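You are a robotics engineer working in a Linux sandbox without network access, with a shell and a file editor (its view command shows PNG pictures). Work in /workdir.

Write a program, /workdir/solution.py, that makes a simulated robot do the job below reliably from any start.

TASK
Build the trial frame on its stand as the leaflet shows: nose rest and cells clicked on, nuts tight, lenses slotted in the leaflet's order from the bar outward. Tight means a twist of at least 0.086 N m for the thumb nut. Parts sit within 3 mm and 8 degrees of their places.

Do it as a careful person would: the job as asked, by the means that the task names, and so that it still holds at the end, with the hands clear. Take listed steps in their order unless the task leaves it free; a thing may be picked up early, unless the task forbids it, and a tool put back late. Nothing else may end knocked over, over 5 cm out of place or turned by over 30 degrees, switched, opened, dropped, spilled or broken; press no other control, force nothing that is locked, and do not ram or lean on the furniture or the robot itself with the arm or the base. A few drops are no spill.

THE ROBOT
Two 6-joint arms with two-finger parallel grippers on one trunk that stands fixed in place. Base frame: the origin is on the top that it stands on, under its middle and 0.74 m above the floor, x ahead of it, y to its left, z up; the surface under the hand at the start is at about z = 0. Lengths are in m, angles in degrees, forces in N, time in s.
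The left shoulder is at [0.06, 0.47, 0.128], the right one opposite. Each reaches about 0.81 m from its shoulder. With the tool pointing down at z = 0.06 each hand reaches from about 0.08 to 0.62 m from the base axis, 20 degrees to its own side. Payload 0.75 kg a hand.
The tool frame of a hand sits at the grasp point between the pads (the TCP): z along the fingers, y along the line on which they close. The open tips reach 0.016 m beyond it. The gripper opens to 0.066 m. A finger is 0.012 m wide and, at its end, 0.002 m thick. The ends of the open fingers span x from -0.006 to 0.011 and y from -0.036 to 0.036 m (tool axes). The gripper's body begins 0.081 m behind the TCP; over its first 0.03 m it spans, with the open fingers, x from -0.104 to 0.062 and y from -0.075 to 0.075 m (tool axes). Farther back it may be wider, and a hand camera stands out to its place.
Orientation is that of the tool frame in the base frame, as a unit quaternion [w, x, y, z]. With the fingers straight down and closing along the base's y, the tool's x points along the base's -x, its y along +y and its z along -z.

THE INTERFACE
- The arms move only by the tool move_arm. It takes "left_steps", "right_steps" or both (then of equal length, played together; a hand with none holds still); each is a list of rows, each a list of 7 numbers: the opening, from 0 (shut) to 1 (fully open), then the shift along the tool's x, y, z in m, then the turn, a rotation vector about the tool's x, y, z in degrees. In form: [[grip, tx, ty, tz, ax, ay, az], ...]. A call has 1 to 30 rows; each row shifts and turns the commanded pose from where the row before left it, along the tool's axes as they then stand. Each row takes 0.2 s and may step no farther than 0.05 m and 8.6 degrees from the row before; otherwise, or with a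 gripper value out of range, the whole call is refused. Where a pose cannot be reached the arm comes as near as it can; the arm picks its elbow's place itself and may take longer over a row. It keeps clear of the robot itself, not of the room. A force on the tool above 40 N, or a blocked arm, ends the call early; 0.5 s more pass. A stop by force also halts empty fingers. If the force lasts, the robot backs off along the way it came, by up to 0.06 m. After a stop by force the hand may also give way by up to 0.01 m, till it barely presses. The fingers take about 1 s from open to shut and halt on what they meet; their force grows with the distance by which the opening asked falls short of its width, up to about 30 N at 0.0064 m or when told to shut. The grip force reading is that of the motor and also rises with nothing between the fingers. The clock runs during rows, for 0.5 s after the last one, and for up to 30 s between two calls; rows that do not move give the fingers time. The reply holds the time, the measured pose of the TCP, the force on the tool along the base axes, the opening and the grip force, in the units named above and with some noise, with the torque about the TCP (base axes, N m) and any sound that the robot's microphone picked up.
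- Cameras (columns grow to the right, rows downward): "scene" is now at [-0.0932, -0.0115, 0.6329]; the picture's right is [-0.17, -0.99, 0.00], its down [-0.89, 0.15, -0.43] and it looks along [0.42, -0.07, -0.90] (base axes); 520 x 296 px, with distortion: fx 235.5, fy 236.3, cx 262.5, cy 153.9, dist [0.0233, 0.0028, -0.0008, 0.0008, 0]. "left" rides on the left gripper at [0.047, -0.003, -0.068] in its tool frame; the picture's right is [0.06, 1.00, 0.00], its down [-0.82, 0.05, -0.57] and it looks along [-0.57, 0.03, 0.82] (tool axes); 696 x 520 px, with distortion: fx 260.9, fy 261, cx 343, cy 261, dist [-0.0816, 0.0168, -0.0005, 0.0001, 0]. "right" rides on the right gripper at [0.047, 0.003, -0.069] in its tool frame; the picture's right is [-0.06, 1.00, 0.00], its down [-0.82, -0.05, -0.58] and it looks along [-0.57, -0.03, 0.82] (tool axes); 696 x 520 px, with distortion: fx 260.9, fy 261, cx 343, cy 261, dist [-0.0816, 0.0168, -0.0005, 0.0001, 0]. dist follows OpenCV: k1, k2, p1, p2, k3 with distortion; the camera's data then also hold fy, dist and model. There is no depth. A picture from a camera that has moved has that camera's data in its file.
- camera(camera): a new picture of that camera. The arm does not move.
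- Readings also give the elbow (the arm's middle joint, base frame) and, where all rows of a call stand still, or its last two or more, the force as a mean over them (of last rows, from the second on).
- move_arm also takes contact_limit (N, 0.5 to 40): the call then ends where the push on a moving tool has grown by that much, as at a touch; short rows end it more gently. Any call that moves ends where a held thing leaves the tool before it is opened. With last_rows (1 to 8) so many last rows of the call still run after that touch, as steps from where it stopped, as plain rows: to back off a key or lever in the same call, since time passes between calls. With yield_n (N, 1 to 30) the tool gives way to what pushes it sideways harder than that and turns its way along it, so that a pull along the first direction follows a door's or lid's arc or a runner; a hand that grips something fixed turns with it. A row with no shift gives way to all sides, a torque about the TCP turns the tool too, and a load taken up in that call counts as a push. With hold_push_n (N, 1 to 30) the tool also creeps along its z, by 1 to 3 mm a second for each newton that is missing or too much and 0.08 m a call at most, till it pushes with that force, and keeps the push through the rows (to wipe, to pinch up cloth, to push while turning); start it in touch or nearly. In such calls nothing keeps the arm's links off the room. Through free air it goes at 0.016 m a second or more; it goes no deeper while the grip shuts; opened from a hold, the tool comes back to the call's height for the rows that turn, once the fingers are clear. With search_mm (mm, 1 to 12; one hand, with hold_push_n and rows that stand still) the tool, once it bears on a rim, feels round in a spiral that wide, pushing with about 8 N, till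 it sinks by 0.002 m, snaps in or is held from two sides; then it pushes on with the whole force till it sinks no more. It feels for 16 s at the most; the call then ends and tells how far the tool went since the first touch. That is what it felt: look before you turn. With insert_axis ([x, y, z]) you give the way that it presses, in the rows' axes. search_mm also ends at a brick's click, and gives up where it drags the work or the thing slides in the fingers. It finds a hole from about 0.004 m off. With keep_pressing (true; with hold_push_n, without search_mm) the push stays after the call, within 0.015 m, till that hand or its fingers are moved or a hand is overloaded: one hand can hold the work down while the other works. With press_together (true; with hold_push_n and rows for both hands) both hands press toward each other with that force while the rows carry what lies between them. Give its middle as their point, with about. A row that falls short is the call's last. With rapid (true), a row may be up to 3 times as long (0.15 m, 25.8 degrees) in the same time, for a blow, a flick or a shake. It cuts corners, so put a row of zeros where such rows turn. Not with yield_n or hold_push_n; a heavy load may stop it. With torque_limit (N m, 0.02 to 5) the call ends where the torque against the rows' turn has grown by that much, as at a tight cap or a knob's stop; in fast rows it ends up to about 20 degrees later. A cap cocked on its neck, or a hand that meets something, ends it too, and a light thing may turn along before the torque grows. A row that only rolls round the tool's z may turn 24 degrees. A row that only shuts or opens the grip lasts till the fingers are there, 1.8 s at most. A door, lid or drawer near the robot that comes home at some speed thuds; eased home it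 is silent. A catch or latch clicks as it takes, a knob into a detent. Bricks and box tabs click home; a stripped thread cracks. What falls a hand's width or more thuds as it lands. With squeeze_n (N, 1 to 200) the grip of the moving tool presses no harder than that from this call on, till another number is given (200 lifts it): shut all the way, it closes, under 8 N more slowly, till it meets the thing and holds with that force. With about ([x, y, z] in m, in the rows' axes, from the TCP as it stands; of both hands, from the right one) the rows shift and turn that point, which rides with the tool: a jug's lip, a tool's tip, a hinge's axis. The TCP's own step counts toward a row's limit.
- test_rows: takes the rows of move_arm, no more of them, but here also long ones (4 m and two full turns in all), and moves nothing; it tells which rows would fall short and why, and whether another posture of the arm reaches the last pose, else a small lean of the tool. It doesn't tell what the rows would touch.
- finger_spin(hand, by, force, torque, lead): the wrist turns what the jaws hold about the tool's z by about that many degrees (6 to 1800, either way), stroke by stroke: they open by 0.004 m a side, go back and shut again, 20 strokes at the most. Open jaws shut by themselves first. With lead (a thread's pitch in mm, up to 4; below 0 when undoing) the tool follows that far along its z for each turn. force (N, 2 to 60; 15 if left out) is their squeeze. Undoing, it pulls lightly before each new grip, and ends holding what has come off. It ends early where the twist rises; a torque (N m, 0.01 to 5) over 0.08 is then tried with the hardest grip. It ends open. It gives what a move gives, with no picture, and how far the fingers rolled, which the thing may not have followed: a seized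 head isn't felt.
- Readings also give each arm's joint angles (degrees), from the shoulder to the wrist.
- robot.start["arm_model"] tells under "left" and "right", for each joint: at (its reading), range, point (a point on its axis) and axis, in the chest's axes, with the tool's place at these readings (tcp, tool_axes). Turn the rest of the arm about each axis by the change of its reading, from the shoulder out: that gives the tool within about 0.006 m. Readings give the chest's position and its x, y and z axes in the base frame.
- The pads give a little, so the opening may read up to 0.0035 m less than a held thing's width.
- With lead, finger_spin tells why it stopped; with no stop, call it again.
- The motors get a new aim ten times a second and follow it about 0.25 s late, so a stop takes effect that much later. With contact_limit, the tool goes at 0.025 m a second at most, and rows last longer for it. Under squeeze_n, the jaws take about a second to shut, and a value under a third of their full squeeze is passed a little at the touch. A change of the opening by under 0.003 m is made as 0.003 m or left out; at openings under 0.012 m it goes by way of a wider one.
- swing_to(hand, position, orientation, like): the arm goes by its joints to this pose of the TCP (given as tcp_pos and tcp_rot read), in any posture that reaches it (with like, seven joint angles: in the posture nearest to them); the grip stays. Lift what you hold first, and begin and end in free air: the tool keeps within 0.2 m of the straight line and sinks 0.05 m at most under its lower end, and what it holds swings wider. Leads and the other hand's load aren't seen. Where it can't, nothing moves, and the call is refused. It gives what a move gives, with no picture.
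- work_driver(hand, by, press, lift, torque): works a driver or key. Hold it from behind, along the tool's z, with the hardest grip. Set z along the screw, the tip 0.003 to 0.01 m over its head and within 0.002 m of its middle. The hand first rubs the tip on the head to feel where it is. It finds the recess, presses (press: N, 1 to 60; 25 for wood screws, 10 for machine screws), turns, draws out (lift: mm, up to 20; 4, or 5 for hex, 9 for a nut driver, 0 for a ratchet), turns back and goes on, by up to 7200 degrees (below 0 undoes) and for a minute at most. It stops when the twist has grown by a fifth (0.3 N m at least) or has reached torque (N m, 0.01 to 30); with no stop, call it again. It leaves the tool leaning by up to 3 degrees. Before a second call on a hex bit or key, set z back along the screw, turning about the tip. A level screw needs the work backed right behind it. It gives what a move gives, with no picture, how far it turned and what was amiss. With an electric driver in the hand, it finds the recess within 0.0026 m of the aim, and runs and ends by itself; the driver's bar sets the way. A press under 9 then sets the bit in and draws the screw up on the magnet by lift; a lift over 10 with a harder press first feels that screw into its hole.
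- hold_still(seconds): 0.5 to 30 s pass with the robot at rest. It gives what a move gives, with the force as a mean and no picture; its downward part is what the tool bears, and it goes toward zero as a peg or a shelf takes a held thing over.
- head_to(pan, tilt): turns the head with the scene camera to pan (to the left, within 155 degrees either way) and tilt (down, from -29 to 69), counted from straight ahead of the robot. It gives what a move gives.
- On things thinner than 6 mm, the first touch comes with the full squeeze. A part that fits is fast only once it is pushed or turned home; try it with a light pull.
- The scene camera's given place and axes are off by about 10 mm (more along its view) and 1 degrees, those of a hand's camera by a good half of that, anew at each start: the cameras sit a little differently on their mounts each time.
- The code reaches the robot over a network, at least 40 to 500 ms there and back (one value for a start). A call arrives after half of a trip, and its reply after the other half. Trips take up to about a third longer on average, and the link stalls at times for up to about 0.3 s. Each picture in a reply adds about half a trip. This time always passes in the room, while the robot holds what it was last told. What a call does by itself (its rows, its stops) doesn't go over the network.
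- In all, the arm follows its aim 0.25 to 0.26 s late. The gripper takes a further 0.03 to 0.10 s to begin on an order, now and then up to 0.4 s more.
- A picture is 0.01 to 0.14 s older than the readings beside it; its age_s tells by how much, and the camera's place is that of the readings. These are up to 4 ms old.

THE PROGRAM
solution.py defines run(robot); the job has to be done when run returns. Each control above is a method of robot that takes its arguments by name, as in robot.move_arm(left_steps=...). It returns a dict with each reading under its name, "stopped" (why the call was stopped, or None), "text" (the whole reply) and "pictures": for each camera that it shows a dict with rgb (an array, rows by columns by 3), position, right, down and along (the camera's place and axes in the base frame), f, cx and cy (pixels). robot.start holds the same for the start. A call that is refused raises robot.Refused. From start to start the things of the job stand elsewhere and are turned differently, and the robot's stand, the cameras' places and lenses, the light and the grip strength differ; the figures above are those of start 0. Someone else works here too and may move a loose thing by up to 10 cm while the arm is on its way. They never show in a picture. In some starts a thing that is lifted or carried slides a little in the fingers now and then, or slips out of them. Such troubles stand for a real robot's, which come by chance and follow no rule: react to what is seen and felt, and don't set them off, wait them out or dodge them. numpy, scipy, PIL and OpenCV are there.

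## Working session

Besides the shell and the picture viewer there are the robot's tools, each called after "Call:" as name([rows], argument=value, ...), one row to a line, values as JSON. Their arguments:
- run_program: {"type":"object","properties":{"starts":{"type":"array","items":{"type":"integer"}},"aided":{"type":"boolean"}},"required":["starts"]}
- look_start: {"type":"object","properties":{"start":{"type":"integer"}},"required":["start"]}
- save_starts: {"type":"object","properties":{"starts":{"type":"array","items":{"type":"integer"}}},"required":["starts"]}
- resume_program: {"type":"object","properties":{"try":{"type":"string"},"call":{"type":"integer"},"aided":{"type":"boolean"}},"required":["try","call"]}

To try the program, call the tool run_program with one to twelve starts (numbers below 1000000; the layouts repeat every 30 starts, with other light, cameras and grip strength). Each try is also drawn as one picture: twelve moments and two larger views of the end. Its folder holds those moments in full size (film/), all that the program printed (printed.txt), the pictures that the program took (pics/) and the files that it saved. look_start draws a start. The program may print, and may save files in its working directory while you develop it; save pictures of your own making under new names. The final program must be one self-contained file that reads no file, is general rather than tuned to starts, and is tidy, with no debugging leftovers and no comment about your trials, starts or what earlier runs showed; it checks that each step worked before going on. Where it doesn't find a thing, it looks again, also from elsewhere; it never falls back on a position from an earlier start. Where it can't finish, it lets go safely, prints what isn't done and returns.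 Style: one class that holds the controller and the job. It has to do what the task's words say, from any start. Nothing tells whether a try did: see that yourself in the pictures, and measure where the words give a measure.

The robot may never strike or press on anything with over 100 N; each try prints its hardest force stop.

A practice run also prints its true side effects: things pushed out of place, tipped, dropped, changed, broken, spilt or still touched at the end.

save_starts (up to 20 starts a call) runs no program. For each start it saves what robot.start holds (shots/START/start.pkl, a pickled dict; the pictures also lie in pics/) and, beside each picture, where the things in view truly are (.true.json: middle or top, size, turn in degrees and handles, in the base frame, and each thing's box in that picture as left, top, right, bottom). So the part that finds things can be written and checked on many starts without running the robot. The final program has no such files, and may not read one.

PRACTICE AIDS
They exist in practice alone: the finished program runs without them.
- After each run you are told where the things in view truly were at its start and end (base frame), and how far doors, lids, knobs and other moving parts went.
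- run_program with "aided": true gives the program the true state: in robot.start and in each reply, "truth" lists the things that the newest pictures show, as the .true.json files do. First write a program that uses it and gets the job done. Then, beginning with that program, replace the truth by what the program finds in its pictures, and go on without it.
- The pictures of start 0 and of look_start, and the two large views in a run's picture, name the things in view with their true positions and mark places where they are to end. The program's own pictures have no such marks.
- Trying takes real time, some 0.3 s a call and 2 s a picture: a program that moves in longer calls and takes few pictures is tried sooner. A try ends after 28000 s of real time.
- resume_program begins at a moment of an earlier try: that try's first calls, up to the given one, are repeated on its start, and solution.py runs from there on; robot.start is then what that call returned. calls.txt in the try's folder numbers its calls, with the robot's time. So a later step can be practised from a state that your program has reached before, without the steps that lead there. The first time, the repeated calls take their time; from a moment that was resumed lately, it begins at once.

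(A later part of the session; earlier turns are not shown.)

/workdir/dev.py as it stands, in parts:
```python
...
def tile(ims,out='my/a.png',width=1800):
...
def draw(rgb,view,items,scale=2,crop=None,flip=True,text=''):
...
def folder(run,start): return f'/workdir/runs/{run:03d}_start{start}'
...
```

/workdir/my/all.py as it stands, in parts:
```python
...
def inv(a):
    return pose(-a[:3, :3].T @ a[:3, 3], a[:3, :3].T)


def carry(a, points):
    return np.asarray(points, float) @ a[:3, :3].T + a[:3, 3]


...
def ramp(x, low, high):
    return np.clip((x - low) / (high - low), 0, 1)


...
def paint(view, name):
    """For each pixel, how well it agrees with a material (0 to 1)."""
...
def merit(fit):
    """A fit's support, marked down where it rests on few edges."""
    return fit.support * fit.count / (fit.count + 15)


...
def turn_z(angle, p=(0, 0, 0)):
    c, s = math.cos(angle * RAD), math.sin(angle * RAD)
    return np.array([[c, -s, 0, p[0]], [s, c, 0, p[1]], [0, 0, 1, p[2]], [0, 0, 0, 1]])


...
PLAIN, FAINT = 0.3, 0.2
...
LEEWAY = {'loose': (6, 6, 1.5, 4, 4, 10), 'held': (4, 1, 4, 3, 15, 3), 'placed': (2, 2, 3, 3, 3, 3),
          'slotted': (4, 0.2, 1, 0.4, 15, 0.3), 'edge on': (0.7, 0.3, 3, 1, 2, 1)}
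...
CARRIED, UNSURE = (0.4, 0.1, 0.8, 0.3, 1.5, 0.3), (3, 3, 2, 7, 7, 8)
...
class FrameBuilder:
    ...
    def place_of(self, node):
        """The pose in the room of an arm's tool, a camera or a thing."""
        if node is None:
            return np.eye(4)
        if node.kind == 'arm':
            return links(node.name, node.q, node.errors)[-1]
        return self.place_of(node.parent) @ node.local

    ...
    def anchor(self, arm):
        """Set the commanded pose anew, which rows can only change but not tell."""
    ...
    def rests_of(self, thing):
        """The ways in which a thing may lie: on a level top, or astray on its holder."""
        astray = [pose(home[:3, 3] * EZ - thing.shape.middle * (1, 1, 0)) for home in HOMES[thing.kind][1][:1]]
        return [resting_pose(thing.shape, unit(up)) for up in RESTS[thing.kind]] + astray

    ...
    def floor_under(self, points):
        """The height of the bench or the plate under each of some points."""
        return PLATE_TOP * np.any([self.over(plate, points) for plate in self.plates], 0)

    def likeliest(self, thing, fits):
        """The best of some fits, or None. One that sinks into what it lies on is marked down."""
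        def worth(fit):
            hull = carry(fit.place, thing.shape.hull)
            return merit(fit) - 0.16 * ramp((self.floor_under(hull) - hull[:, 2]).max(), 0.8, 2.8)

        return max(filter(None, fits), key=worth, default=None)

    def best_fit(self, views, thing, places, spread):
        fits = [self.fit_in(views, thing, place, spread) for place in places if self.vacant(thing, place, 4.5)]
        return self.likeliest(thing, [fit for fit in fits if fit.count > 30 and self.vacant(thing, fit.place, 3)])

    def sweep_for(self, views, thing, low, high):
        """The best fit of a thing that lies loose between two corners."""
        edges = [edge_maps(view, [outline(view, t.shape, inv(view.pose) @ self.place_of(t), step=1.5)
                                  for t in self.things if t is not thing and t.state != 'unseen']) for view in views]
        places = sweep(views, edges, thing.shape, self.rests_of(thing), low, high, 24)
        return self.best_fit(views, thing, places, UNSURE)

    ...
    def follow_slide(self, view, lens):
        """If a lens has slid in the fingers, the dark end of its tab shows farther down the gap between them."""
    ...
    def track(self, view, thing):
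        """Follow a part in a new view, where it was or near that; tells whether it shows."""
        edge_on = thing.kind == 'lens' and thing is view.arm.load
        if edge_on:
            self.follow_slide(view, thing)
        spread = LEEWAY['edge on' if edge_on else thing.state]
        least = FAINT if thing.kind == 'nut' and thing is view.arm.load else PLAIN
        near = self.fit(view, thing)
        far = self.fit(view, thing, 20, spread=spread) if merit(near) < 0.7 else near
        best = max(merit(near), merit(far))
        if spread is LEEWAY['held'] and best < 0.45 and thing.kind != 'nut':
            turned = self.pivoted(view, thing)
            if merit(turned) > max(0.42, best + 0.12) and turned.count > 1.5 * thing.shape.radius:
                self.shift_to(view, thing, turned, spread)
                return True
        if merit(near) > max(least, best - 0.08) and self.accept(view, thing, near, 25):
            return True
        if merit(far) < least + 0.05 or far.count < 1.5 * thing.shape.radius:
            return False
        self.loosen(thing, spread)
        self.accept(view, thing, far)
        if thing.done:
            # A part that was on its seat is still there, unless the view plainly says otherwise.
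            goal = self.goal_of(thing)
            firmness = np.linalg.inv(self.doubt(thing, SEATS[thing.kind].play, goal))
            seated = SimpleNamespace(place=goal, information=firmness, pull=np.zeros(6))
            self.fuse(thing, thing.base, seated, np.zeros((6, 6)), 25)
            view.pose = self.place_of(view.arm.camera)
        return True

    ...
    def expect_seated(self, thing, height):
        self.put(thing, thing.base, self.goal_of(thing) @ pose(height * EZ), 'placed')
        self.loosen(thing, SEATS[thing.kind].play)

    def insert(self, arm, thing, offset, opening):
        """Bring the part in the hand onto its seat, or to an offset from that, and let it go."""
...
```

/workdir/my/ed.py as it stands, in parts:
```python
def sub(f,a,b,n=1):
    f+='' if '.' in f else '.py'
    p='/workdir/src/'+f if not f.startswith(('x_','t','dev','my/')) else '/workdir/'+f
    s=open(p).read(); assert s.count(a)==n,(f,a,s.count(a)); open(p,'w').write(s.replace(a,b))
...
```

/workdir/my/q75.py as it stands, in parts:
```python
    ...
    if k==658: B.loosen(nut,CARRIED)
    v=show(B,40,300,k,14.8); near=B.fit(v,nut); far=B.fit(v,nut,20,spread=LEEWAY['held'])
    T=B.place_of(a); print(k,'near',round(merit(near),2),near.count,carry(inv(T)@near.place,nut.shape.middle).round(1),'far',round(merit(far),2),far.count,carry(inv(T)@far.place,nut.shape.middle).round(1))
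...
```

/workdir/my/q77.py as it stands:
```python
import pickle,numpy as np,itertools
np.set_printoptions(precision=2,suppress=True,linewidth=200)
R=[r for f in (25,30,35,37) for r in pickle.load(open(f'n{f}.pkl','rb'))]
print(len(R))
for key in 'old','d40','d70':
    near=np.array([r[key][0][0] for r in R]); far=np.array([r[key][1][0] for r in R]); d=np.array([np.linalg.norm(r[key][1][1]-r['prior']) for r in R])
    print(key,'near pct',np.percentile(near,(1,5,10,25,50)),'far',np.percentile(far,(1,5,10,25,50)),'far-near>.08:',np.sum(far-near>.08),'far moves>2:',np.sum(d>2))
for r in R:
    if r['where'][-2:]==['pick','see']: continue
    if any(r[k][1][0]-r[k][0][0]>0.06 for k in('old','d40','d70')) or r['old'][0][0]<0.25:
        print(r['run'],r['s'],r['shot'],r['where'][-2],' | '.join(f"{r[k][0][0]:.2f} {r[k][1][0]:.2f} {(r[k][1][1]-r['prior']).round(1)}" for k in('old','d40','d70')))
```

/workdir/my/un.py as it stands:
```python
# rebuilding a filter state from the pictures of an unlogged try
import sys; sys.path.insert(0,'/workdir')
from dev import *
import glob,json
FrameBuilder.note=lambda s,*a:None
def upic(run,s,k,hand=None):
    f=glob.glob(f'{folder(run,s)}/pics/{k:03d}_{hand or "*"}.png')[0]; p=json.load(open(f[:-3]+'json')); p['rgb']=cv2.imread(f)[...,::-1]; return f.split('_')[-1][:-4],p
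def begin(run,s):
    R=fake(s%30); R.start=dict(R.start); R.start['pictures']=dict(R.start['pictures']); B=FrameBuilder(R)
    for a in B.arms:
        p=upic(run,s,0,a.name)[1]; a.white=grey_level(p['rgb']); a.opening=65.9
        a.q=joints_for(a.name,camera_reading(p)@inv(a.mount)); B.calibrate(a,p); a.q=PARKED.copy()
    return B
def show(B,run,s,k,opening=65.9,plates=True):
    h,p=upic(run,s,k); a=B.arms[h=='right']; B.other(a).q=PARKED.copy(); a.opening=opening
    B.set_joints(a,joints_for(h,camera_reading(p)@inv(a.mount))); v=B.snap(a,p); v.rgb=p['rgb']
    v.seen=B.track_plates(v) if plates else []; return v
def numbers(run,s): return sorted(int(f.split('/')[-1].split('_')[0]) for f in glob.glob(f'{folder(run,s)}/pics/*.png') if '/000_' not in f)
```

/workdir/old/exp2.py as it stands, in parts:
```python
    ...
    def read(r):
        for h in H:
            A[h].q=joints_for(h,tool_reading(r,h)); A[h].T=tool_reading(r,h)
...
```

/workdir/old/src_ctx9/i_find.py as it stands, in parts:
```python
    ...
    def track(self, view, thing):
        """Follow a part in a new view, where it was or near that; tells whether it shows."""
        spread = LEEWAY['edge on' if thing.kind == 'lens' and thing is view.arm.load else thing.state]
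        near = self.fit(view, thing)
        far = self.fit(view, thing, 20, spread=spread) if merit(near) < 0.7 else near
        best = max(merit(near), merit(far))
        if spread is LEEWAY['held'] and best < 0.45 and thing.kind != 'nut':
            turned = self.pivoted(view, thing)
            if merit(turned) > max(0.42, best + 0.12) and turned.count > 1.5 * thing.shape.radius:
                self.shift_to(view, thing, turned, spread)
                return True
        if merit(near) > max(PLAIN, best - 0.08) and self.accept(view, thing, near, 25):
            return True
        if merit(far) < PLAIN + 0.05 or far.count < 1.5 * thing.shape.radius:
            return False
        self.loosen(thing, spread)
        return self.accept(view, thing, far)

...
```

```bash
cd /workdir && cat my/ed.py && cd my && python - <<'E'
from ed import *
sub('i_find','''        edge_on = thing.kind == 'lens' and thing is view.arm.load
        if edge_on:
            self.follow_slide(view, thing)
        spread = LEEWAY['edge on' if edge_on else thing.state]
        least = FAINT if thing.kind == 'nut' and thing is view.arm.load else PLAIN
''','''        spread, least = LEEWAY[thing.state], PLAIN
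        if thing is view.arm.load and thing.kind == 'lens':
            self.follow_slide(view, thing)
            spread = LEEWAY['edge on']
        elif thing is view.arm.load and thing.kind == 'nut':
            # Between the fingers, a polished nut may mirror little but the dark hand.
            view.paints['brass'] = np.maximum(paint(view, 'brass'), 0.8 * ramp(view.grey, 70, 35))
            least = FAINT
''')
sub('i_find','''        if merit(far) < least + 0.05 or''','''        if merit(far) < PLAIN + 0.05 or''')
E
python q75.py; python q77.py | head -70
```

```text
def sub(f,a,b,n=1):
    f+='' if '.' in f else '.py'
    p='/workdir/src/'+f if not f.startswith(('x_','t','dev','my/')) else '/workdir/'+f
    s=open(p).read(); assert s.count(a)==n,(f,a,s.count(a)); open(p,'w').write(s.replace(a,b))
def fn(f,name,new):
    "replace a def (method or function) by new text; empty text deletes it"
    import re
    p='/workdir/src/'+f+('' if '.' in f else '.py'); s=open(p).read()
    m=re.search(r'^( *)(@functools.cache\n)?def '+name+r'\(.*?(?=^\1(?:def |# --|@|class |[A-Z_]+ = |# [A-Z])|^def |\Z)',s,re.S|re.M); assert m,(f,name)
    tail=m[0][len(m[0].rstrip('\n')):]
    open(p,'w').write(s[:m.start()]+(new.strip('\n')+tail if new.strip() else '')+s[m.end():])
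0.6855926635320013 [384.97 252.16  10.29]
True 0.5890016729117359 [   1.26    0.16   19.48 -142.18   94.43  -19.74]
658 near 0.17 60 [ 1.4  0.  15.5] far 0.25 63 [ 0.2 -0.  17.6]
True True [ 2.8  0.1 13.8] [ -2.1  -0.   41.6   4.7   1.2 -22.7]
660 near 0.15 60 [ 2.1  0.1 15. ] far 0.28 63 [ 0.2  0.1 17.7]
True True [ 2.7  0.1 13.9] [ -1.7  -4.6  36.2   4.9   1.1 -22.8]
666 near 0.14 60 [ 2.4  0.1 14.5] far 0.22 63 [ 0.3 -0.2 17.3]
True True [ 2.8  0.1 14. ] [  0.1  -4.6  20.5   5.3   1.4 -22.9]
463
old near pct [0.22 0.29 0.33 0.41 0.49] far [0.26 0.32 0.36 0.42 0.51] far-near>.08: 10 far moves>2: 69
d40 near pct [0.28 0.33 0.37 0.43 0.51] far [0.3  0.36 0.4  0.45 0.53] far-near>.08: 12 far moves>2: 56
d70 near pct [0.3  0.37 0.41 0.47 0.55] far [0.31 0.41 0.43 0.49 0.56] far-near>.08: 8 far moves>2: 48
25 67 96 approach 0.30 0.36 [-2.   0.2  2. ] | 0.33 0.40 [-1.2  0.3  1.2] | 0.35 0.42 [ 0.4  0.1 -0.7]
25 67 97 approach 0.29 0.38 [-1.5  0.5  1.4] | 0.30 0.40 [-1.5  0.5  1.4] | 0.34 0.35 [-0.2  0.4 -0.2]
25 70 71 see_seat 0.55 0.62 [-2.5  0.1  3.9] | 0.55 0.62 [-2.5  0.1  3.9] | 0.55 0.62 [-2.5  0.1  3.9]
25 70 74 approach 0.54 0.62 [-1.2 -0.   1.8] | 0.54 0.62 [-1.2 -0.   1.8] | 0.54 0.62 [-1.2 -0.   1.8]
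25 71 103 see_seat 0.26 0.34 [-1.7  0.3  2.2] | 0.35 0.45 [-1.6  0.2  1.9] | 0.37 0.46 [-1.4  0.1  1.7]
25 74 111 lay_down 0.48 0.55 [-0.3  0.1  0.5] | 0.52 0.59 [-0.4  0.1  0.7] | 0.53 0.60 [-0.3  0.1  0.6]
25 74 117 approach 0.45 0.53 [-0.8 -0.   2.4] | 0.49 0.50 [ 0.2 -0.  -0.4] | 0.54 0.54 [ 0.3 -0.  -0.5]
25 75 103 see_seat 0.39 0.45 [-0.4 -0.   0.4] | 0.41 0.43 [-0.5 -0.   0.5] | 0.44 0.47 [-0.1 -0.1  0. ]
25 75 104 approach 0.37 0.43 [-1.6  0.4  2. ] | 0.38 0.45 [-1.5  0.4  1.9] | 0.42 0.46 [-1.5  0.3  1.8]
25 75 105 approach 0.39 0.45 [-1.3  0.3  1.6] | 0.39 0.46 [-1.3  0.3  1.6] | 0.43 0.48 [-0.8  0.1  0.8]
30 61 127 hand_over 0.21 0.25 [-2.5  0.1  3.6] | 0.21 0.25 [-3.   0.5  4.5] | 0.21 0.27 [-2.9  0.5  4.3]
30 62 70 see_seat 0.33 0.39 [-0.2 -0.   1.5] | 0.49 0.55 [-0.2 -0.   1.6] | 0.52 0.59 [-0.2 -0.   1.5]
30 62 71 approach 0.31 0.39 [-0.4  0.   1.2] | 0.49 0.56 [-0.4 -0.   1.1] | 0.50 0.58 [-0.3 -0.   1. ]
30 66 85 hand_over 0.29 0.36 [-4.7  0.4  6.5] | 0.33 0.40 [-4.4  0.4  6.2] | 0.34 0.41 [-4.5  0.4  6.4]
30 66 113 see_seat 0.33 0.41 [-2.3  0.4  4. ] | 0.34 0.42 [-2.1  0.4  3.9] | 0.37 0.45 [-1.8  0.4  3.4]
30 66 114 approach 0.32 0.41 [-2.8  0.3  3.9] | 0.35 0.41 [-2.6  0.3  3.7] | 0.39 0.39 [-0.5  0.2  1. ]
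30 85 76 see_seat 0.39 0.52 [-1.1  0.1  0.9] | 0.39 0.52 [-1.1  0.1  0.9] | 0.41 0.50 [-1.   0.1  0.9]
30 86 109 see_seat 0.45 0.51 [-1.4  0.3  1.5] | 0.46 0.51 [-1.4  0.3  1.5] | 0.51 0.50 [ 0.2  0.1 -0.6]
30 86 110 approach 0.42 0.49 [-1.7  0.3  2.3] | 0.44 0.48 [-1.6  0.3  2.3] | 0.50 0.50 [ 0.  0. -0.]
30 88 217 approach 0.23 0.22 [-0.   0.1  0. ] | 0.23 0.22 [-0.   0.1  0. ] | 0.27 0.26 [-0.   0.1  0. ]
30 89 74 approach 0.40 0.47 [ 0.1 -0.1 -0.1] | 0.40 0.47 [ 0.1 -0.1 -0.1] | 0.47 0.51 [ 0.1 -0.1 -0.1]
35 103 125 hand_over 0.29 0.36 [-3.6 -0.5  5.1] | 0.33 0.41 [-3.1 -0.4  4.4] | 0.35 0.43 [-3.  -0.4  4.3]
35 103 141 approach 0.50 0.55 [ 0.7  0.1 -1.1] | 0.51 0.56 [ 0.6  0.1 -1.1] | 0.53 0.59 [ 0.7  0.1 -1.2]
35 77 130 see_seat 0.22 0.22 [-0.8  0.   1.5] | 0.29 0.30 [-0.8  0.   1.4] | 0.44 0.46 [-0.7  0.   1.3]
35 77 131 approach 0.25 0.25 [-0.5 -0.   1. ] | 0.33 0.35 [-0.5 -0.   1. ] | 0.44 0.44 [-0.4 -0.   0.9]
35 80 124 see_seat 0.44 0.54 [-2.3  0.   6.1] | 0.46 0.55 [-2.3  0.   6.1] | 0.46 0.56 [-2.3  0.   6.1]
35 80 125 approach 0.14 0.33 [2.9 2.8 0.3] | 0.14 0.34 [2.9 2.8 0.1] | 0.14 0.35 [2.7 2.7 0.5]
35 84 88 approach 0.39 0.45 [-0.3  0.1  0.5] | 0.43 0.49 [-0.3  0.1  0.5] | 0.49 0.55 [-0.2  0.1  0.4]
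35 84 106 see_seat 0.23 0.31 [-0.8 -0.   0.2] | 0.29 0.38 [-0.8  0.1  0. ] | 0.31 0.41 [-0.8  0.   0.2]
35 84 107 approach 0.21 0.35 [-1.  -0.   1.4] | 0.28 0.40 [-1.   0.   1.5] | 0.33 0.41 [-0.8 -0.   1.2]
37 101 112 see_seat 0.29 0.41 [-1.2  0.5  1.9] | 0.37 0.48 [-1.1  0.4  1.6] | 0.40 0.51 [-1.   0.4  1.6]
37 104 94 approach 0.52 0.59 [-1.5  0.1  2.5] | 0.53 0.61 [-1.5  0.   2.5] | 0.56 0.63 [-1.5  0.   2.5]
37 104 95 approach 0.42 0.49 [-0.8  0.1  2.7] | 0.42 0.49 [-0.8  0.1  2.7] | 0.41 0.51 [-0.8  0.1  2.5]
37 104 115 lay_down 0.43 0.49 [-1.   0.   1.9] | 0.47 0.55 [-1.2  0.   2.3] | 0.50 0.56 [-1.2  0.   2.3]
37 105 113 approach 0.49 0.57 [-0.5  0.1  0.7] | 0.49 0.57 [-0.5  0.1  0.7] | 0.51 0.58 [-0.5  0.1  0.7]
37 107 131 approach 0.43 0.49 [-0.2  0.   0.4] | 0.48 0.54 [-0.2  0.   0.4] | 0.51 0.59 [-0.2  0.1  0.4]
37 114 89 see_seat 0.22 0.29 [-0.4 -0.2  0.4] | 0.33 0.39 [-0.6 -0.1  1. ] | 0.40 0.41 [-0.6 -0.2  1.2]
37 114 90 approach 0.26 0.32 [-0.7 -0.   1.4] | 0.37 0.42 [-0.7 -0.   1.4] | 0.38 0.44 [-0.6 -0.   1.3]
```

```bash
cd /workdir/my && sed -i "s/v=show(B,40,300,k,14.8); near=/v=show(B,40,300,k,14.8); v.paints['brass']=np.maximum(paint(v,'brass'),0.8*ramp(v.grey,70,35)); near=/" q75.py && python q75.py
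```

```text
0.6855926635320013 [384.97 252.16  10.29]
True 0.5890016729117359 [   1.26    0.16   19.48 -142.18   94.43  -19.74]
658 near 0.41 60 [ 2.8  0.1 13.8] far 0.45 62 [ 0.7  0.1 16.7]
True True [ 2.8  0.1 13.8] [ -2.1  -0.   41.6   4.7   1.2 -22.7]
660 near 0.39 60 [ 2.6  0.2 14.2] far 0.46 62 [ 0.5  0.1 17.1]
True True [ 2.7  0.1 13.9] [ -1.7  -4.6  36.2   4.9   1.1 -22.8]
666 near 0.37 60 [ 2.8  0.1 14. ] far 0.4 63 [ 0.9 -0.1 16.5]
True True [ 2.8  0.1 14. ] [  0.1  -4.6  20.5   5.3   1.4 -22.9]
```

View /workdir/my/a.png

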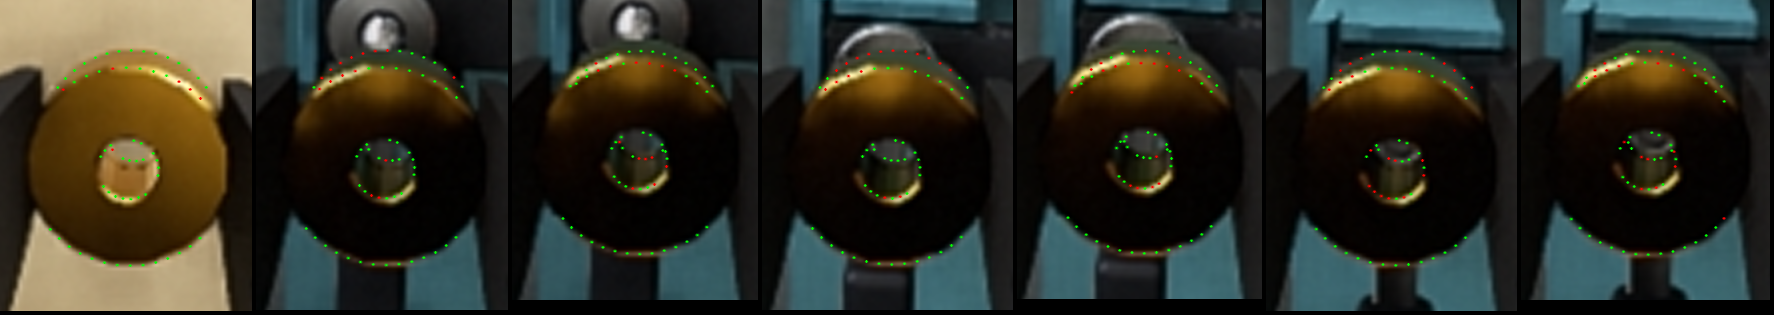

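```bash
cd /workdir/my && python - <<'E'
from ed import *
sub('i_find','spread, least = LEEWAY[thing.state], PLAIN\n','spread, least, margin = LEEWAY[thing.state], PLAIN, 0.08\n')
sub('i_find','            least = FAINT\n','            least, margin = FAINT, 0.13\n')
sub('i_find','max(least, best - 0.08)','max(least, best - margin)')
E
cd /workdir; ls -d $(python -c "
from dev import *
print(folder(40,300))"); python - <<'E'
import sys; sys.path.insert(0,'/workdir/my')
from un import *
print([n for n in numbers(40,300) if n>660])
import os; print(os.listdir(folder(40,300)))
E
grep -n "" $(python -c "
from dev import *
print(folder(40,300))")/printed.txt | head
```

```text
/workdir/runs/040_start300
[666, 696, 699, 702, 705, 707, 709, 712, 715, 717, 721, 723, 726, 728, 730, 733, 736, 738, 740, 744, 746, 748, 750, 752, 754, 756, 758, 760, 762, 764, 767, 769, 771, 773, 775, 777, 779, 782, 784, 787, 789, 791, 795, 798, 800, 803, 805, 807, 809, 811, 813, 815, 817, 819, 821, 824, 826, 828, 830, 832, 834, 836, 838, 840, 842, 844, 846, 849, 851, 854, 857, 859, 862, 864, 866, 869, 872, 874, 876, 879, 882, 884, 886, 888, 890, 893, 895, 897, 899, 901, 903, 905, 907, 909, 911, 913, 916, 919, 921, 923, 926, 928, 930, 933, 935, 938, 940, 942, 944, 948, 950, 952, 954, 956, 958, 960, 962, 964, 967, 969, 971, 973, 975, 977, 979, 981, 983, 987, 989, 991, 994, 996, 999, 1001, 1003, 1006, 1009, 1011, 1013, 1016, 1018, 1020, 1023, 1025, 1027, 1030, 1032, 1034, 1036, 1038, 1040, 1042, 1044, 1046, 1048, 1050, 1052, 1055, 1057, 1059, 1063, 1065, 1067, 1070, 1072, 1075, 1077, 1079, 1081, 1084, 1086, 1088, 1090, 1092, 1094, 1096, 1098, 1100, 1104, 1106, 1108, 1111, 1113, 1115, 1117, 1119, 1121, 1124, 1126, 1129, 1131, 1133, 1136, 1139, 1141, 1144, 1146, 1149, 1151, 1153, 1155, 1157, 1159, 1161,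 1163, 1166, 1168, 1170, 1172, 1174, 1176, 1178, 1180, 1182, 1184, 1186, 1188, 1191, 1193, 1197, 1199, 1201, 1204, 1206, 1208, 1211, 1214, 1216, 1218, 1221, 1223, 1225, 1227, 1229, 1231, 1234, 1236, 1238, 1240, 1242, 1244, 1247, 1249, 1251, 1253, 1255, 1257, 1260, 1262, 1264, 1267, 1269, 1272, 1274, 1276, 1279, 1282, 1284, 1286, 1289, 1291, 1293, 1295, 1298, 1300, 1303, 1305, 1307, 1309, 1311, 1313, 1315, 1317, 1319, 1321, 1323, 1325, 1328, 1330, 1332, 1335, 1338, 1340, 1343, 1345, 1348, 1351, 1353, 1355, 1359, 1361, 1363, 1365, 1367, 1369, 1371, 1373, 1375, 1378, 1380, 1382, 1384, 1386, 1388, 1390, 1392, 1394, 1397, 1399, 1401, 1404, 1407, 1410, 1412, 1414, 1417, 1420, 1422, 1424, 1427, 1429, 1431, 1433, 1435, 1437, 1440, 1442, 1444, 1446, 1448, 1450, 1452, 1454, 1456, 1458, 1460, 1462, 1466, 1468, 1470, 1473, 1475, 1477, 1480, 1482, 1485, 1487, 1489, 1491, 1494, 1496, 1498, 1500, 1502, 1504, 1506, 1508, 1510, 1513, 1515, 1517, 1519, 1521, 1523, 1525, 1528, 1530, 1533, 1535, 1537, 1541, 1543, 1546, 1548, 1550, 1553, 1556, 1558, 1560, 1563, 1565, 1567, 1569, 1571, 1573, 1576, 1578, 1580, 1582, 1584, 1586, 1588, 1590, 1592, 1595, 1597, 1599, 1602, 1604, 1606, 1609, 1611, 1613, 1616, 1618, 1621, 1623, 1625, 1627, 1630, 1632, 1634, 1636, 1638, 1640, 1642, 1644, 1646, 1649, 1651, 1653, 1655, 1657, 1659, 1661, 1664, 1666, 1669, 1671, 1673, 1676, 1678, 1681, 1683, 1685, 1688, 1691, 1693, 1695, 1698, 1700, 1702, 1704, 1706, 1708, 1711, 1713, 1715, 1717, 1719, 1721, 1723, 1725, 1727, 1729, 1731, 1733, 1737, 1739, 1741, 1744, 1746, 1748, 1751, 1753, 1756, 1758, 1760, 1762, 1765, 1767, 1769, 1771, 1773, 1775, 1777, 1779, 1781, 1784, 1786, 1788, 1790, 1792, 1794, 1796, 1798, 1800, 1803, 1805, 1808, 1810, 1813, 1816, 1819, 1821, 1824, 1826, 1828, 1830, 1832, 1834, 1836, 1838, 1840,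 1842, 1845, 1847, 1849, 1851, 1853, 1855, 1858, 1860, 1862, 1864, 1866, 1868, 1871, 1873, 1876, 1878, 1880, 1883, 1885, 1888, 1891, 1895, 1897, 1899, 1902, 1904, 1906, 1908, 1910, 1912, 1915, 1917, 1919, 1921, 1923, 1925, 1927, 1929, 1931, 1933, 1935, 1937, 1940, 1942, 1944, 1947, 1949, 1952, 1954, 1956, 1959, 1962, 1964, 1966, 1969, 1971, 1973, 1975, 1977, 1980, 1983, 1985, 1987, 1989, 1991, 1993, 1995, 1997, 1999, 2001, 2003, 2005, 2008, 2010, 2012, 2015, 2017, 2019, 2022, 2024, 2027, 2029, 2031, 2033, 2036, 2038, 2040, 2042, 2044, 2046, 2048, 2050, 2052, 2055, 2057, 2059, 2061, 2063, 2065, 2068, 2070, 2072, 2075, 2077, 2080, 2082, 2084, 2087, 2090, 2092, 2095, 2097, 2099, 2101, 2103, 2105, 2107, 2109, 2111, 2113, 2116, 2118, 2120, 2122, 2124, 2126, 2128, 2130, 2132, 2134, 2136, 2138, 2141, 2143, 2146, 2148, 2150, 2153, 2155, 2157, 2161, 2164, 2166, 2168, 2171, 2173, 2175, 2177, 2179, 2181, 2184, 2186, 2188, 2190, 2192, 2194, 2196, 2198, 2200, 2202, 2204, 2206, 2209, 2211, 2213, 2216, 2218, 2221, 2223, 2225, 2228, 2231, 2233, 2235, 2238, 2240, 2242, 2244, 2246, 2248, 2250, 2252, 2254, 2256, 2259, 2261, 2263, 2265, 2267, 2269, 2271, 2273, 2276, 2278, 2281, 2283, 2285, 2288, 2291, 2293, 2296, 2298, 2300, 2302, 2304, 2306, 2308, 2310, 2312, 2314, 2317, 2319, 2321, 2323, 2325, 2327, 2329, 2331, 2333, 2335, 2337, 2339, 2342, 2344, 2346, 2349, 2351, 2354, 2356, 2358, 2361, 2365, 2367, 2369, 2372, 2374, 2376, 2378, 2380, 2382, 2385, 2387, 2389, 2391, 2393, 2395, 2397, 2399, 2401, 2403, 2405, 2407, 2410, 2412, 2414, 2417, 2419, 2421, 2424, 2426, 2429, 2431, 2433, 2435, 2438, 2440, 2442, 2444, 2446, 2448, 2450, 2452, 2454, 2457, 2459, 2461, 2463, 2465, 2467, 2469]
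['film', 'calls.txt', 'solution.py', 'printed.txt', 'pics', 'film.png']
1:Not done: right nut, red lens, black lens, yellow lens, blue lens, green lens, white lens. Last trouble: the right nut is nowhere to be seen
```

```bash
cd /workdir/my && cat > q80.py <<'E'
from un import *
B=begin(40,300)
for k in numbers(40,300)[:10]: show(B,40,300,k)
for p in B.parts[:7]: B.expect_seated(p,0); p.done=True
for k in (637,639,641,643): v=show(B,40,300,k)
nut=B.parts[7]
N=[n for n in numbers(40,300) if 690<n<800]
V={}
for k in N:
    v=show(B,40,300,k); V[k]=v; v.anchor=inv(B.place_of(B.stand))@v.pose if B.stand in v.seen else None
S=B.place_of(B.stand)
for k,v in V.items():
    if v.anchor is not None: v.pose=S@v.anchor
pickle.dump((S,{k:v.pose for k,v in V.items()}),open('s300.pkl','wb'))
mid=S[:2,3]
ims=[]
for k,v in V.items():
    if v.anchor is None: continue
    f=B.sweep_for([v],nut,mid-110,mid+110)
    if f: 
        print(k,round(merit(f),2),f.count,carry(inv(S)@f.place,nut.shape.middle).round(1),f.place[2,:3].round(2),'cam',v.anchor[:3,3].round())
        ims.append(draw(v.rgb,v,[(nut.shape,f.place)],4,crop=25,flip=False))
    else: print(k,None)
for i in range(0,len(N)-2):
    vs=[V[k] for k in N[i:i+3]]
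    if any(v.anchor is None for v in vs): continue
    f=B.sweep_for(vs,nut,mid-110,mid+110)
    print(N[i:i+3],f and (round(merit(f),2),f.count,carry(inv(S)@f.place,nut.shape.middle).round(1),f.place[2,:3].round(2)))
tile(ims,out='/workdir/my/a.png')
E
time python q80.py
```

```text
696 0.27 42 [ 59.6 -50.7  21.9] [ 0. -0.  1.] cam [ 67. -63. 206.]
699 0.3 41 [ 59.5 -52.7  14. ] [ 0.  0. -1.] cam [ 27. -16. 197.]
702 None
705 0.22 48 [ 58.6 -51.8  21.5] [0.   0.01 1.  ] cam [ 60. -80. 207.]
707 0.2 43 [ 58.7 -53.4  21.6] [-0.  0.  1.] cam [  52. -113.  205.]
709 None
712 0.1 32 [  -3.7 -112.9   22.2] [ 0. -0.  1.] cam [ 97.  42. 198.]
715 None
717 0.02 35 [ 69.9 -51.1  13.3] [ 0.  0. -1.] cam [ -8.  -3. 227.]
721 0.21 36 [ 58.9 -56.3  22. ] [-0.  0.  1.] cam [  55. -127.  239.]
723 None
726 None
728 None
730 None
733 0.29 37 [ 62.3 -51.7  15.1] [ 0.01 -0.   -1.  ] cam [-164.  -67.  238.]
736 None
738 None
740 0.27 32 [ 59.  -60.9  23.2] [-0.  0.  1.] cam [  38. -316.  267.]
748 0.17 35 [ 57.  -53.7  17.1] [ 0. -0. -1.] cam [ -74. -288.  236.]
750 None
752 None
756 None
758 None
760 None
764 None
767 None
769 0.23 32 [ 61.7 -51.3  14.3] [ 0. -0. -1.] cam [-271. -136.  239.]
771 None
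773 None
775 0.02 39 [-45.4 -99.1  13.3] [-0.  0. -1.] cam [ 13. 279. 228.]
777 0.08 31 [ -44.1 -100.4   22.5] [ 0. -0.  1.] cam [131.  24. 197.]
779 None
782 0.18 36 [ 59.8 -50.9  14. ] [-0. -0. -1.] cam [ 14. -91. 208.]
784 None
787 0.02 44 [-40.8 -67.4  15.1] [ 0. -0. -1.] cam [ 20.  36. 227.]
789 None
791 None
795 None
798 0.06 31 [-71.7 -95.   22.2] [ 0. -0.  1.] cam [-23. 103. 256.]
[696, 699, 702] (np.float64(0.33), 64, array([ 59.1, -51.5,  13.4]), array([0., 0., 1.]))
[699, 702, 705] (np.float64(0.34), 72, array([ 58.7, -50.9,  15.2]), array([0.01, 0.01, 1.  ]))
[702, 705, 707] (np.float64(0.21), 90, array([ 59. , -50.6,  21.8]), array([ 0.01, -0.02,  1.  ]))
[705, 707, 709] (np.float64(0.19), 103, array([ 59.1, -50.7,  22.5]), array([ 0.02, -0.01,  1.  ]))
[707, 709, 712] (np.float64(0.17), 67, array([ 58.8, -50.3,  13.9]), array([ 0.,  0., -1.]))
[709, 712, 715] (np.float64(0.06), 61, array([ -38.2, -103.6,   21.9]), array([-0., -0.,  1.]))
[712, 715, 717] (np.float64(0.07), 63, array([ -27.2, -107. ,   21.9]), array([-0., -0.,  1.]))
[715, 717, 721] (np.float64(0.2), 43, array([ 55.1, -51.4,  13.9]), array([-0.,  0., -1.]))
[717, 721, 723] (np.float64(0.19), 88, array([ 59.5, -51.3,  16.1]), array([-0., -0., -1.]))
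[721, 723, 726] (np.float64(0.14), 60, array([ 58.8, -55.7,  21. ]), array([-0.,  0.,  1.]))
[723, 726, 728] (np.float64(0.16), 34, array([-65. , -81.6,  15.7]), array([-0.,  1.,  0.]))
[726, 728, 730] (np.float64(0.21), 40, array([-78.9, -70.5,  22.5]), array([ 0., -0.,  1.]))
[728, 730, 733] (np.float64(0.3), 31, array([ 60.9, -51.7,  15.7]), array([ 0., -0.,  1.]))
[730, 733, 736] (np.float64(0.29), 37, array([ 62.3, -51.7,  15.1]), array([ 0.01, -0.  , -1.  ]))
[733, 736, 738] (np.float64(0.33), 64, array([ 60.9, -51.5,  16. ]), array([ 0., -0., -1.]))
[736, 738, 740] (np.float64(0.29), 45, array([ 58.2, -53.4,  17.4]), array([0., 1., 0.]))
[748, 750, 752] (np.float64(0.26), 53, array([ 59.3, -52.5,  15.1]), array([-0., -0.,  1.]))
[756, 758, 760] None
[764, 767, 769] (np.float64(0.28), 40, array([ 56.2, -52.1,  14.4]), array([-0.01,  0.  ,  1.  ]))
[767, 769, 771] (np.float64(0.25), 45, array([ 57.4, -51.7,  13.7]), array([-0.01,  0.  ,  1.  ]))
[769, 771, 773] (np.float64(0.23), 44, array([ 61.8, -51.3,  14.7]), array([-0., -0., -1.]))
[771, 773, 775] (np.float64(0.05), 33, array([ 59. , -45.8,  16.2]), array([-0.,  1., -0.]))
[773, 775, 777] (np.float64(0.08), 31, array([  23.1, -121. ,   22.5]), array([-0.,  0.,  1.]))
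[775, 777, 779] (np.float64(0.05), 85, array([ -13.3, -113.4,   22.4]), array([-0.,  0.,  1.]))
[777, 779, 782] (np.float64(0.01), 63, array([-5.7,  6.8, 13.9]), array([-0., -0., -1.]))
[779, 782, 784] (np.float64(0.26), 50, array([ 58.9, -51.5,  13.6]), array([-0.,  0.,  1.]))
[782, 784, 787] (np.float64(0.27), 49, array([ 58.8, -51.6,  14.1]), array([-0.,  0.,  1.]))
[784, 787, 789] (np.float64(0.17), 40, array([ 60.4, -51.6,  13.8]), array([-0., -0., -1.]))
[787, 789, 791] None
[789, 791, 795] (np.float64(0.1), 48, array([ 60.1, -53.6,  16.6]), array([ 0.,  1., -0.]))
[791, 795, 798] (np.float64(0.07), 37, array([-129. ,  -51.7,   22.3]), array([-0., -0.,  1.]))
real	1m14.560s
user	1m17.818s
sys	0m2.043s
```

View /workdir/my/a.png

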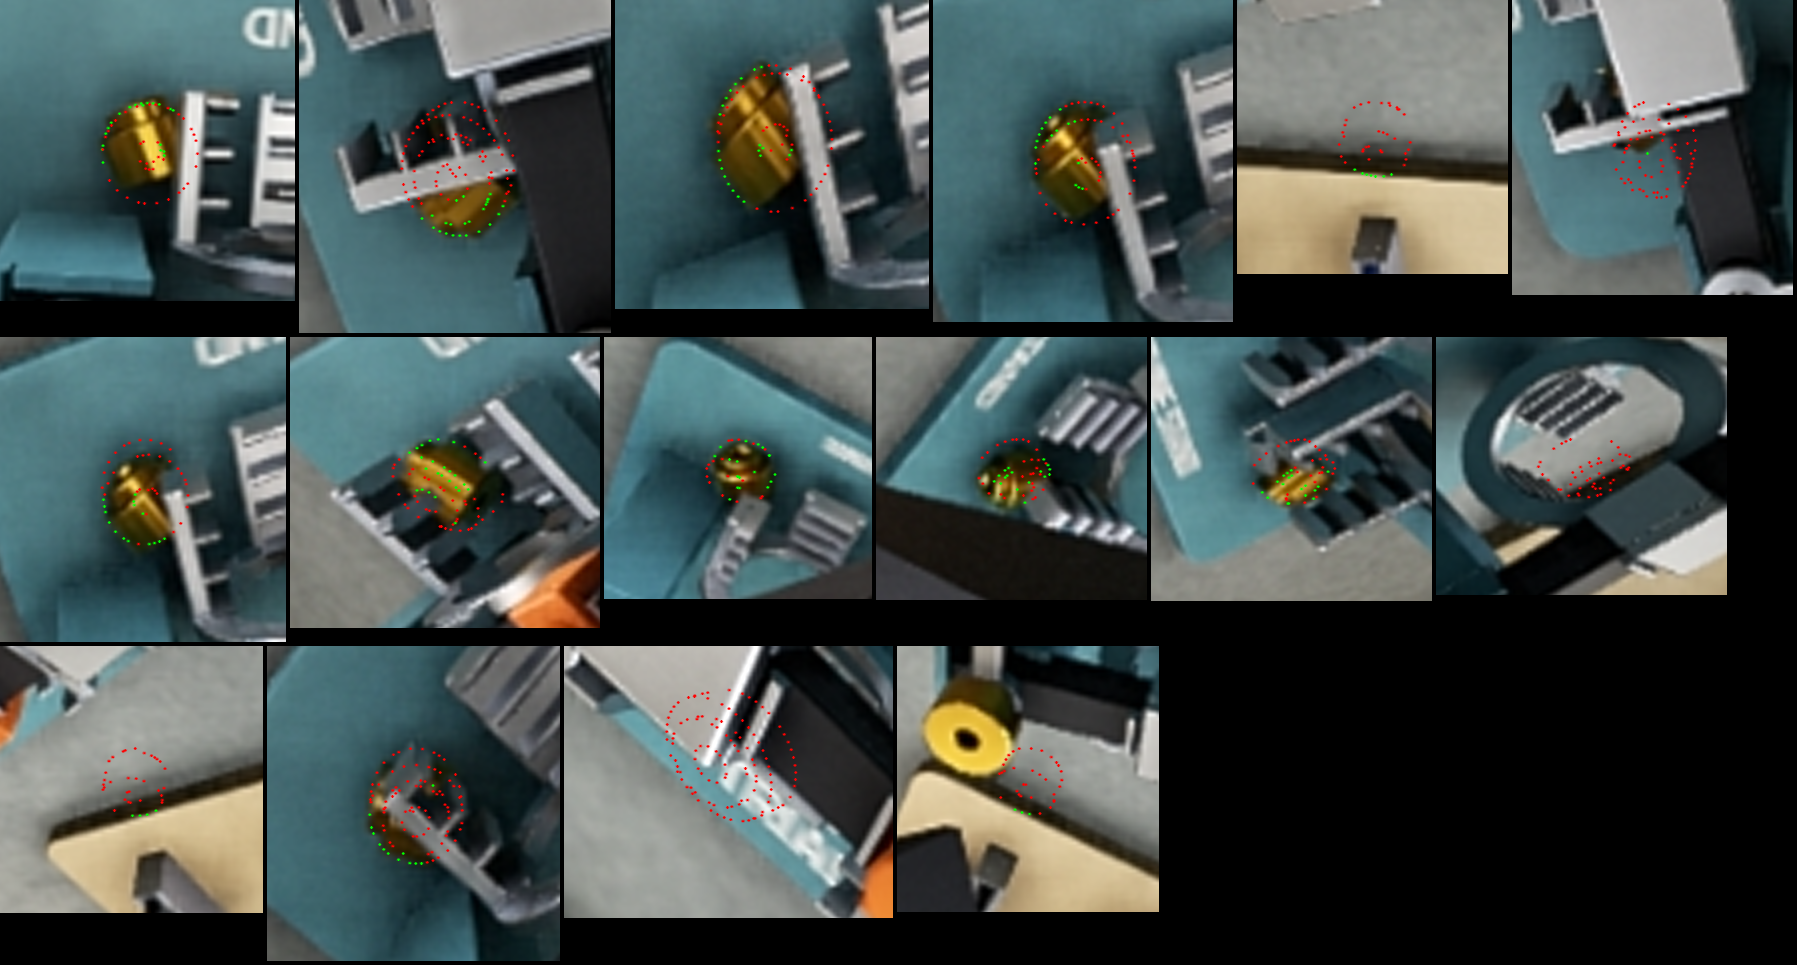

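```bash
cd /workdir/my && python - <<'E'
s=open('q80.py').read()
i=s.index('ims=[]')
s=s[:i]+'''ims=[]
import time
for ks in [696,699,702],[699,702,705],[705,707,709],[707,709,712],[709,712,715],[715,717,721],[721,723,726],[723,726,728],[733,736,738],[748,750,752],[767,769,771],[773,775,777],[779,782,784],[782,784,787]:
    vs=[V[k] for k in ks]
    f=B.sweep_for(vs,nut,mid-110,mid+110)
    if not f: print(ks,None); continue
    t=time.time()
    middle = carry(f.place, nut.shape.middle); foot = *middle[:2], B.floor_under(middle)
    places = [turn_z(yaw, foot) @ rest for rest in B.rests_of(nut) for yaw in range(0, 360, 24)]
    g=B.likeliest(nut,[f,B.best_fit(vs,nut,places,UNSURE)])
    print(ks,round(merit(f),2),'->',round(merit(g),2),g.count,carry(inv(S)@g.place,nut.shape.middle).round(1),(inv(S)@g.place)[:3,2].round(2),round(time.time()-t,1))
    ims+=[draw(v.rgb,v,[(nut.shape,g.place)],3,crop=20,flip=False) for v in vs[:1]]
tile(ims,out='/workdir/my/a.png')
'''
open('q81.py','w').write(s)
E
time python q81.py
```

```text
[696, 699, 702] 0.33 -> 0.38 59 [ 59.6 -52.4  15.9] [-0.4   0.92  0.  ] 2.2
[699, 702, 705] 0.34 -> 0.41 63 [ 59.4 -52.2  16.5] [-0.41  0.91  0.02] 2.5
[705, 707, 709] 0.19 -> 0.34 91 [ 59.5 -52.   14.2] [-0.38  0.92  0.02] 2.5
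[707, 709, 712] 0.17 -> 0.21 35 [ 59.4 -49.2  15.2] [ 0.96  0.29 -0.  ] 2.3
[709, 712, 715] 0.06 -> 0.07 67 [ -39.2 -109.1   16.4] [-0. -0.  1.] 1.9
[715, 717, 721] 0.2 -> 0.21 44 [ 58.5 -51.7  15.6] [ 0.85 -0.53  0.  ] 2.1
[721, 723, 726] 0.14 -> 0.2 63 [ 59.4 -52.2  13.8] [-0.  0. -1.] 2.1
[723, 726, 728] 0.16 -> 0.17 37 [-64.8 -79.7  13.6] [-0.  0.  1.] 1.5
[733, 736, 738] 0.33 -> 0.35 37 [ 60.9 -51.8  22. ] [-0. -0.  1.] 1.8
[748, 750, 752] 0.26 -> 0.28 51 [ 58.6 -52.2  14.3] [-0. -0.  1.] 1.1
[767, 769, 771] 0.25 -> 0.31 40 [ 59.2 -54.8  23.8] [-0. -0.  1.] 1.8
[773, 775, 777] 0.08 -> 0.08 31 [  23.1 -121.    22.5] [-0.  0.  1.] 2.1
[779, 782, 784] 0.26 -> 0.26 57 [ 58.9 -51.4  13.3] [-0. -0.  1.] 1.3
[782, 784, 787] 0.27 -> 0.27 49 [ 58.8 -51.6  14.1] [ 0. -0.  1.] 2.3
real	1m3.606s
user	1m8.049s
sys	0m1.242s
```

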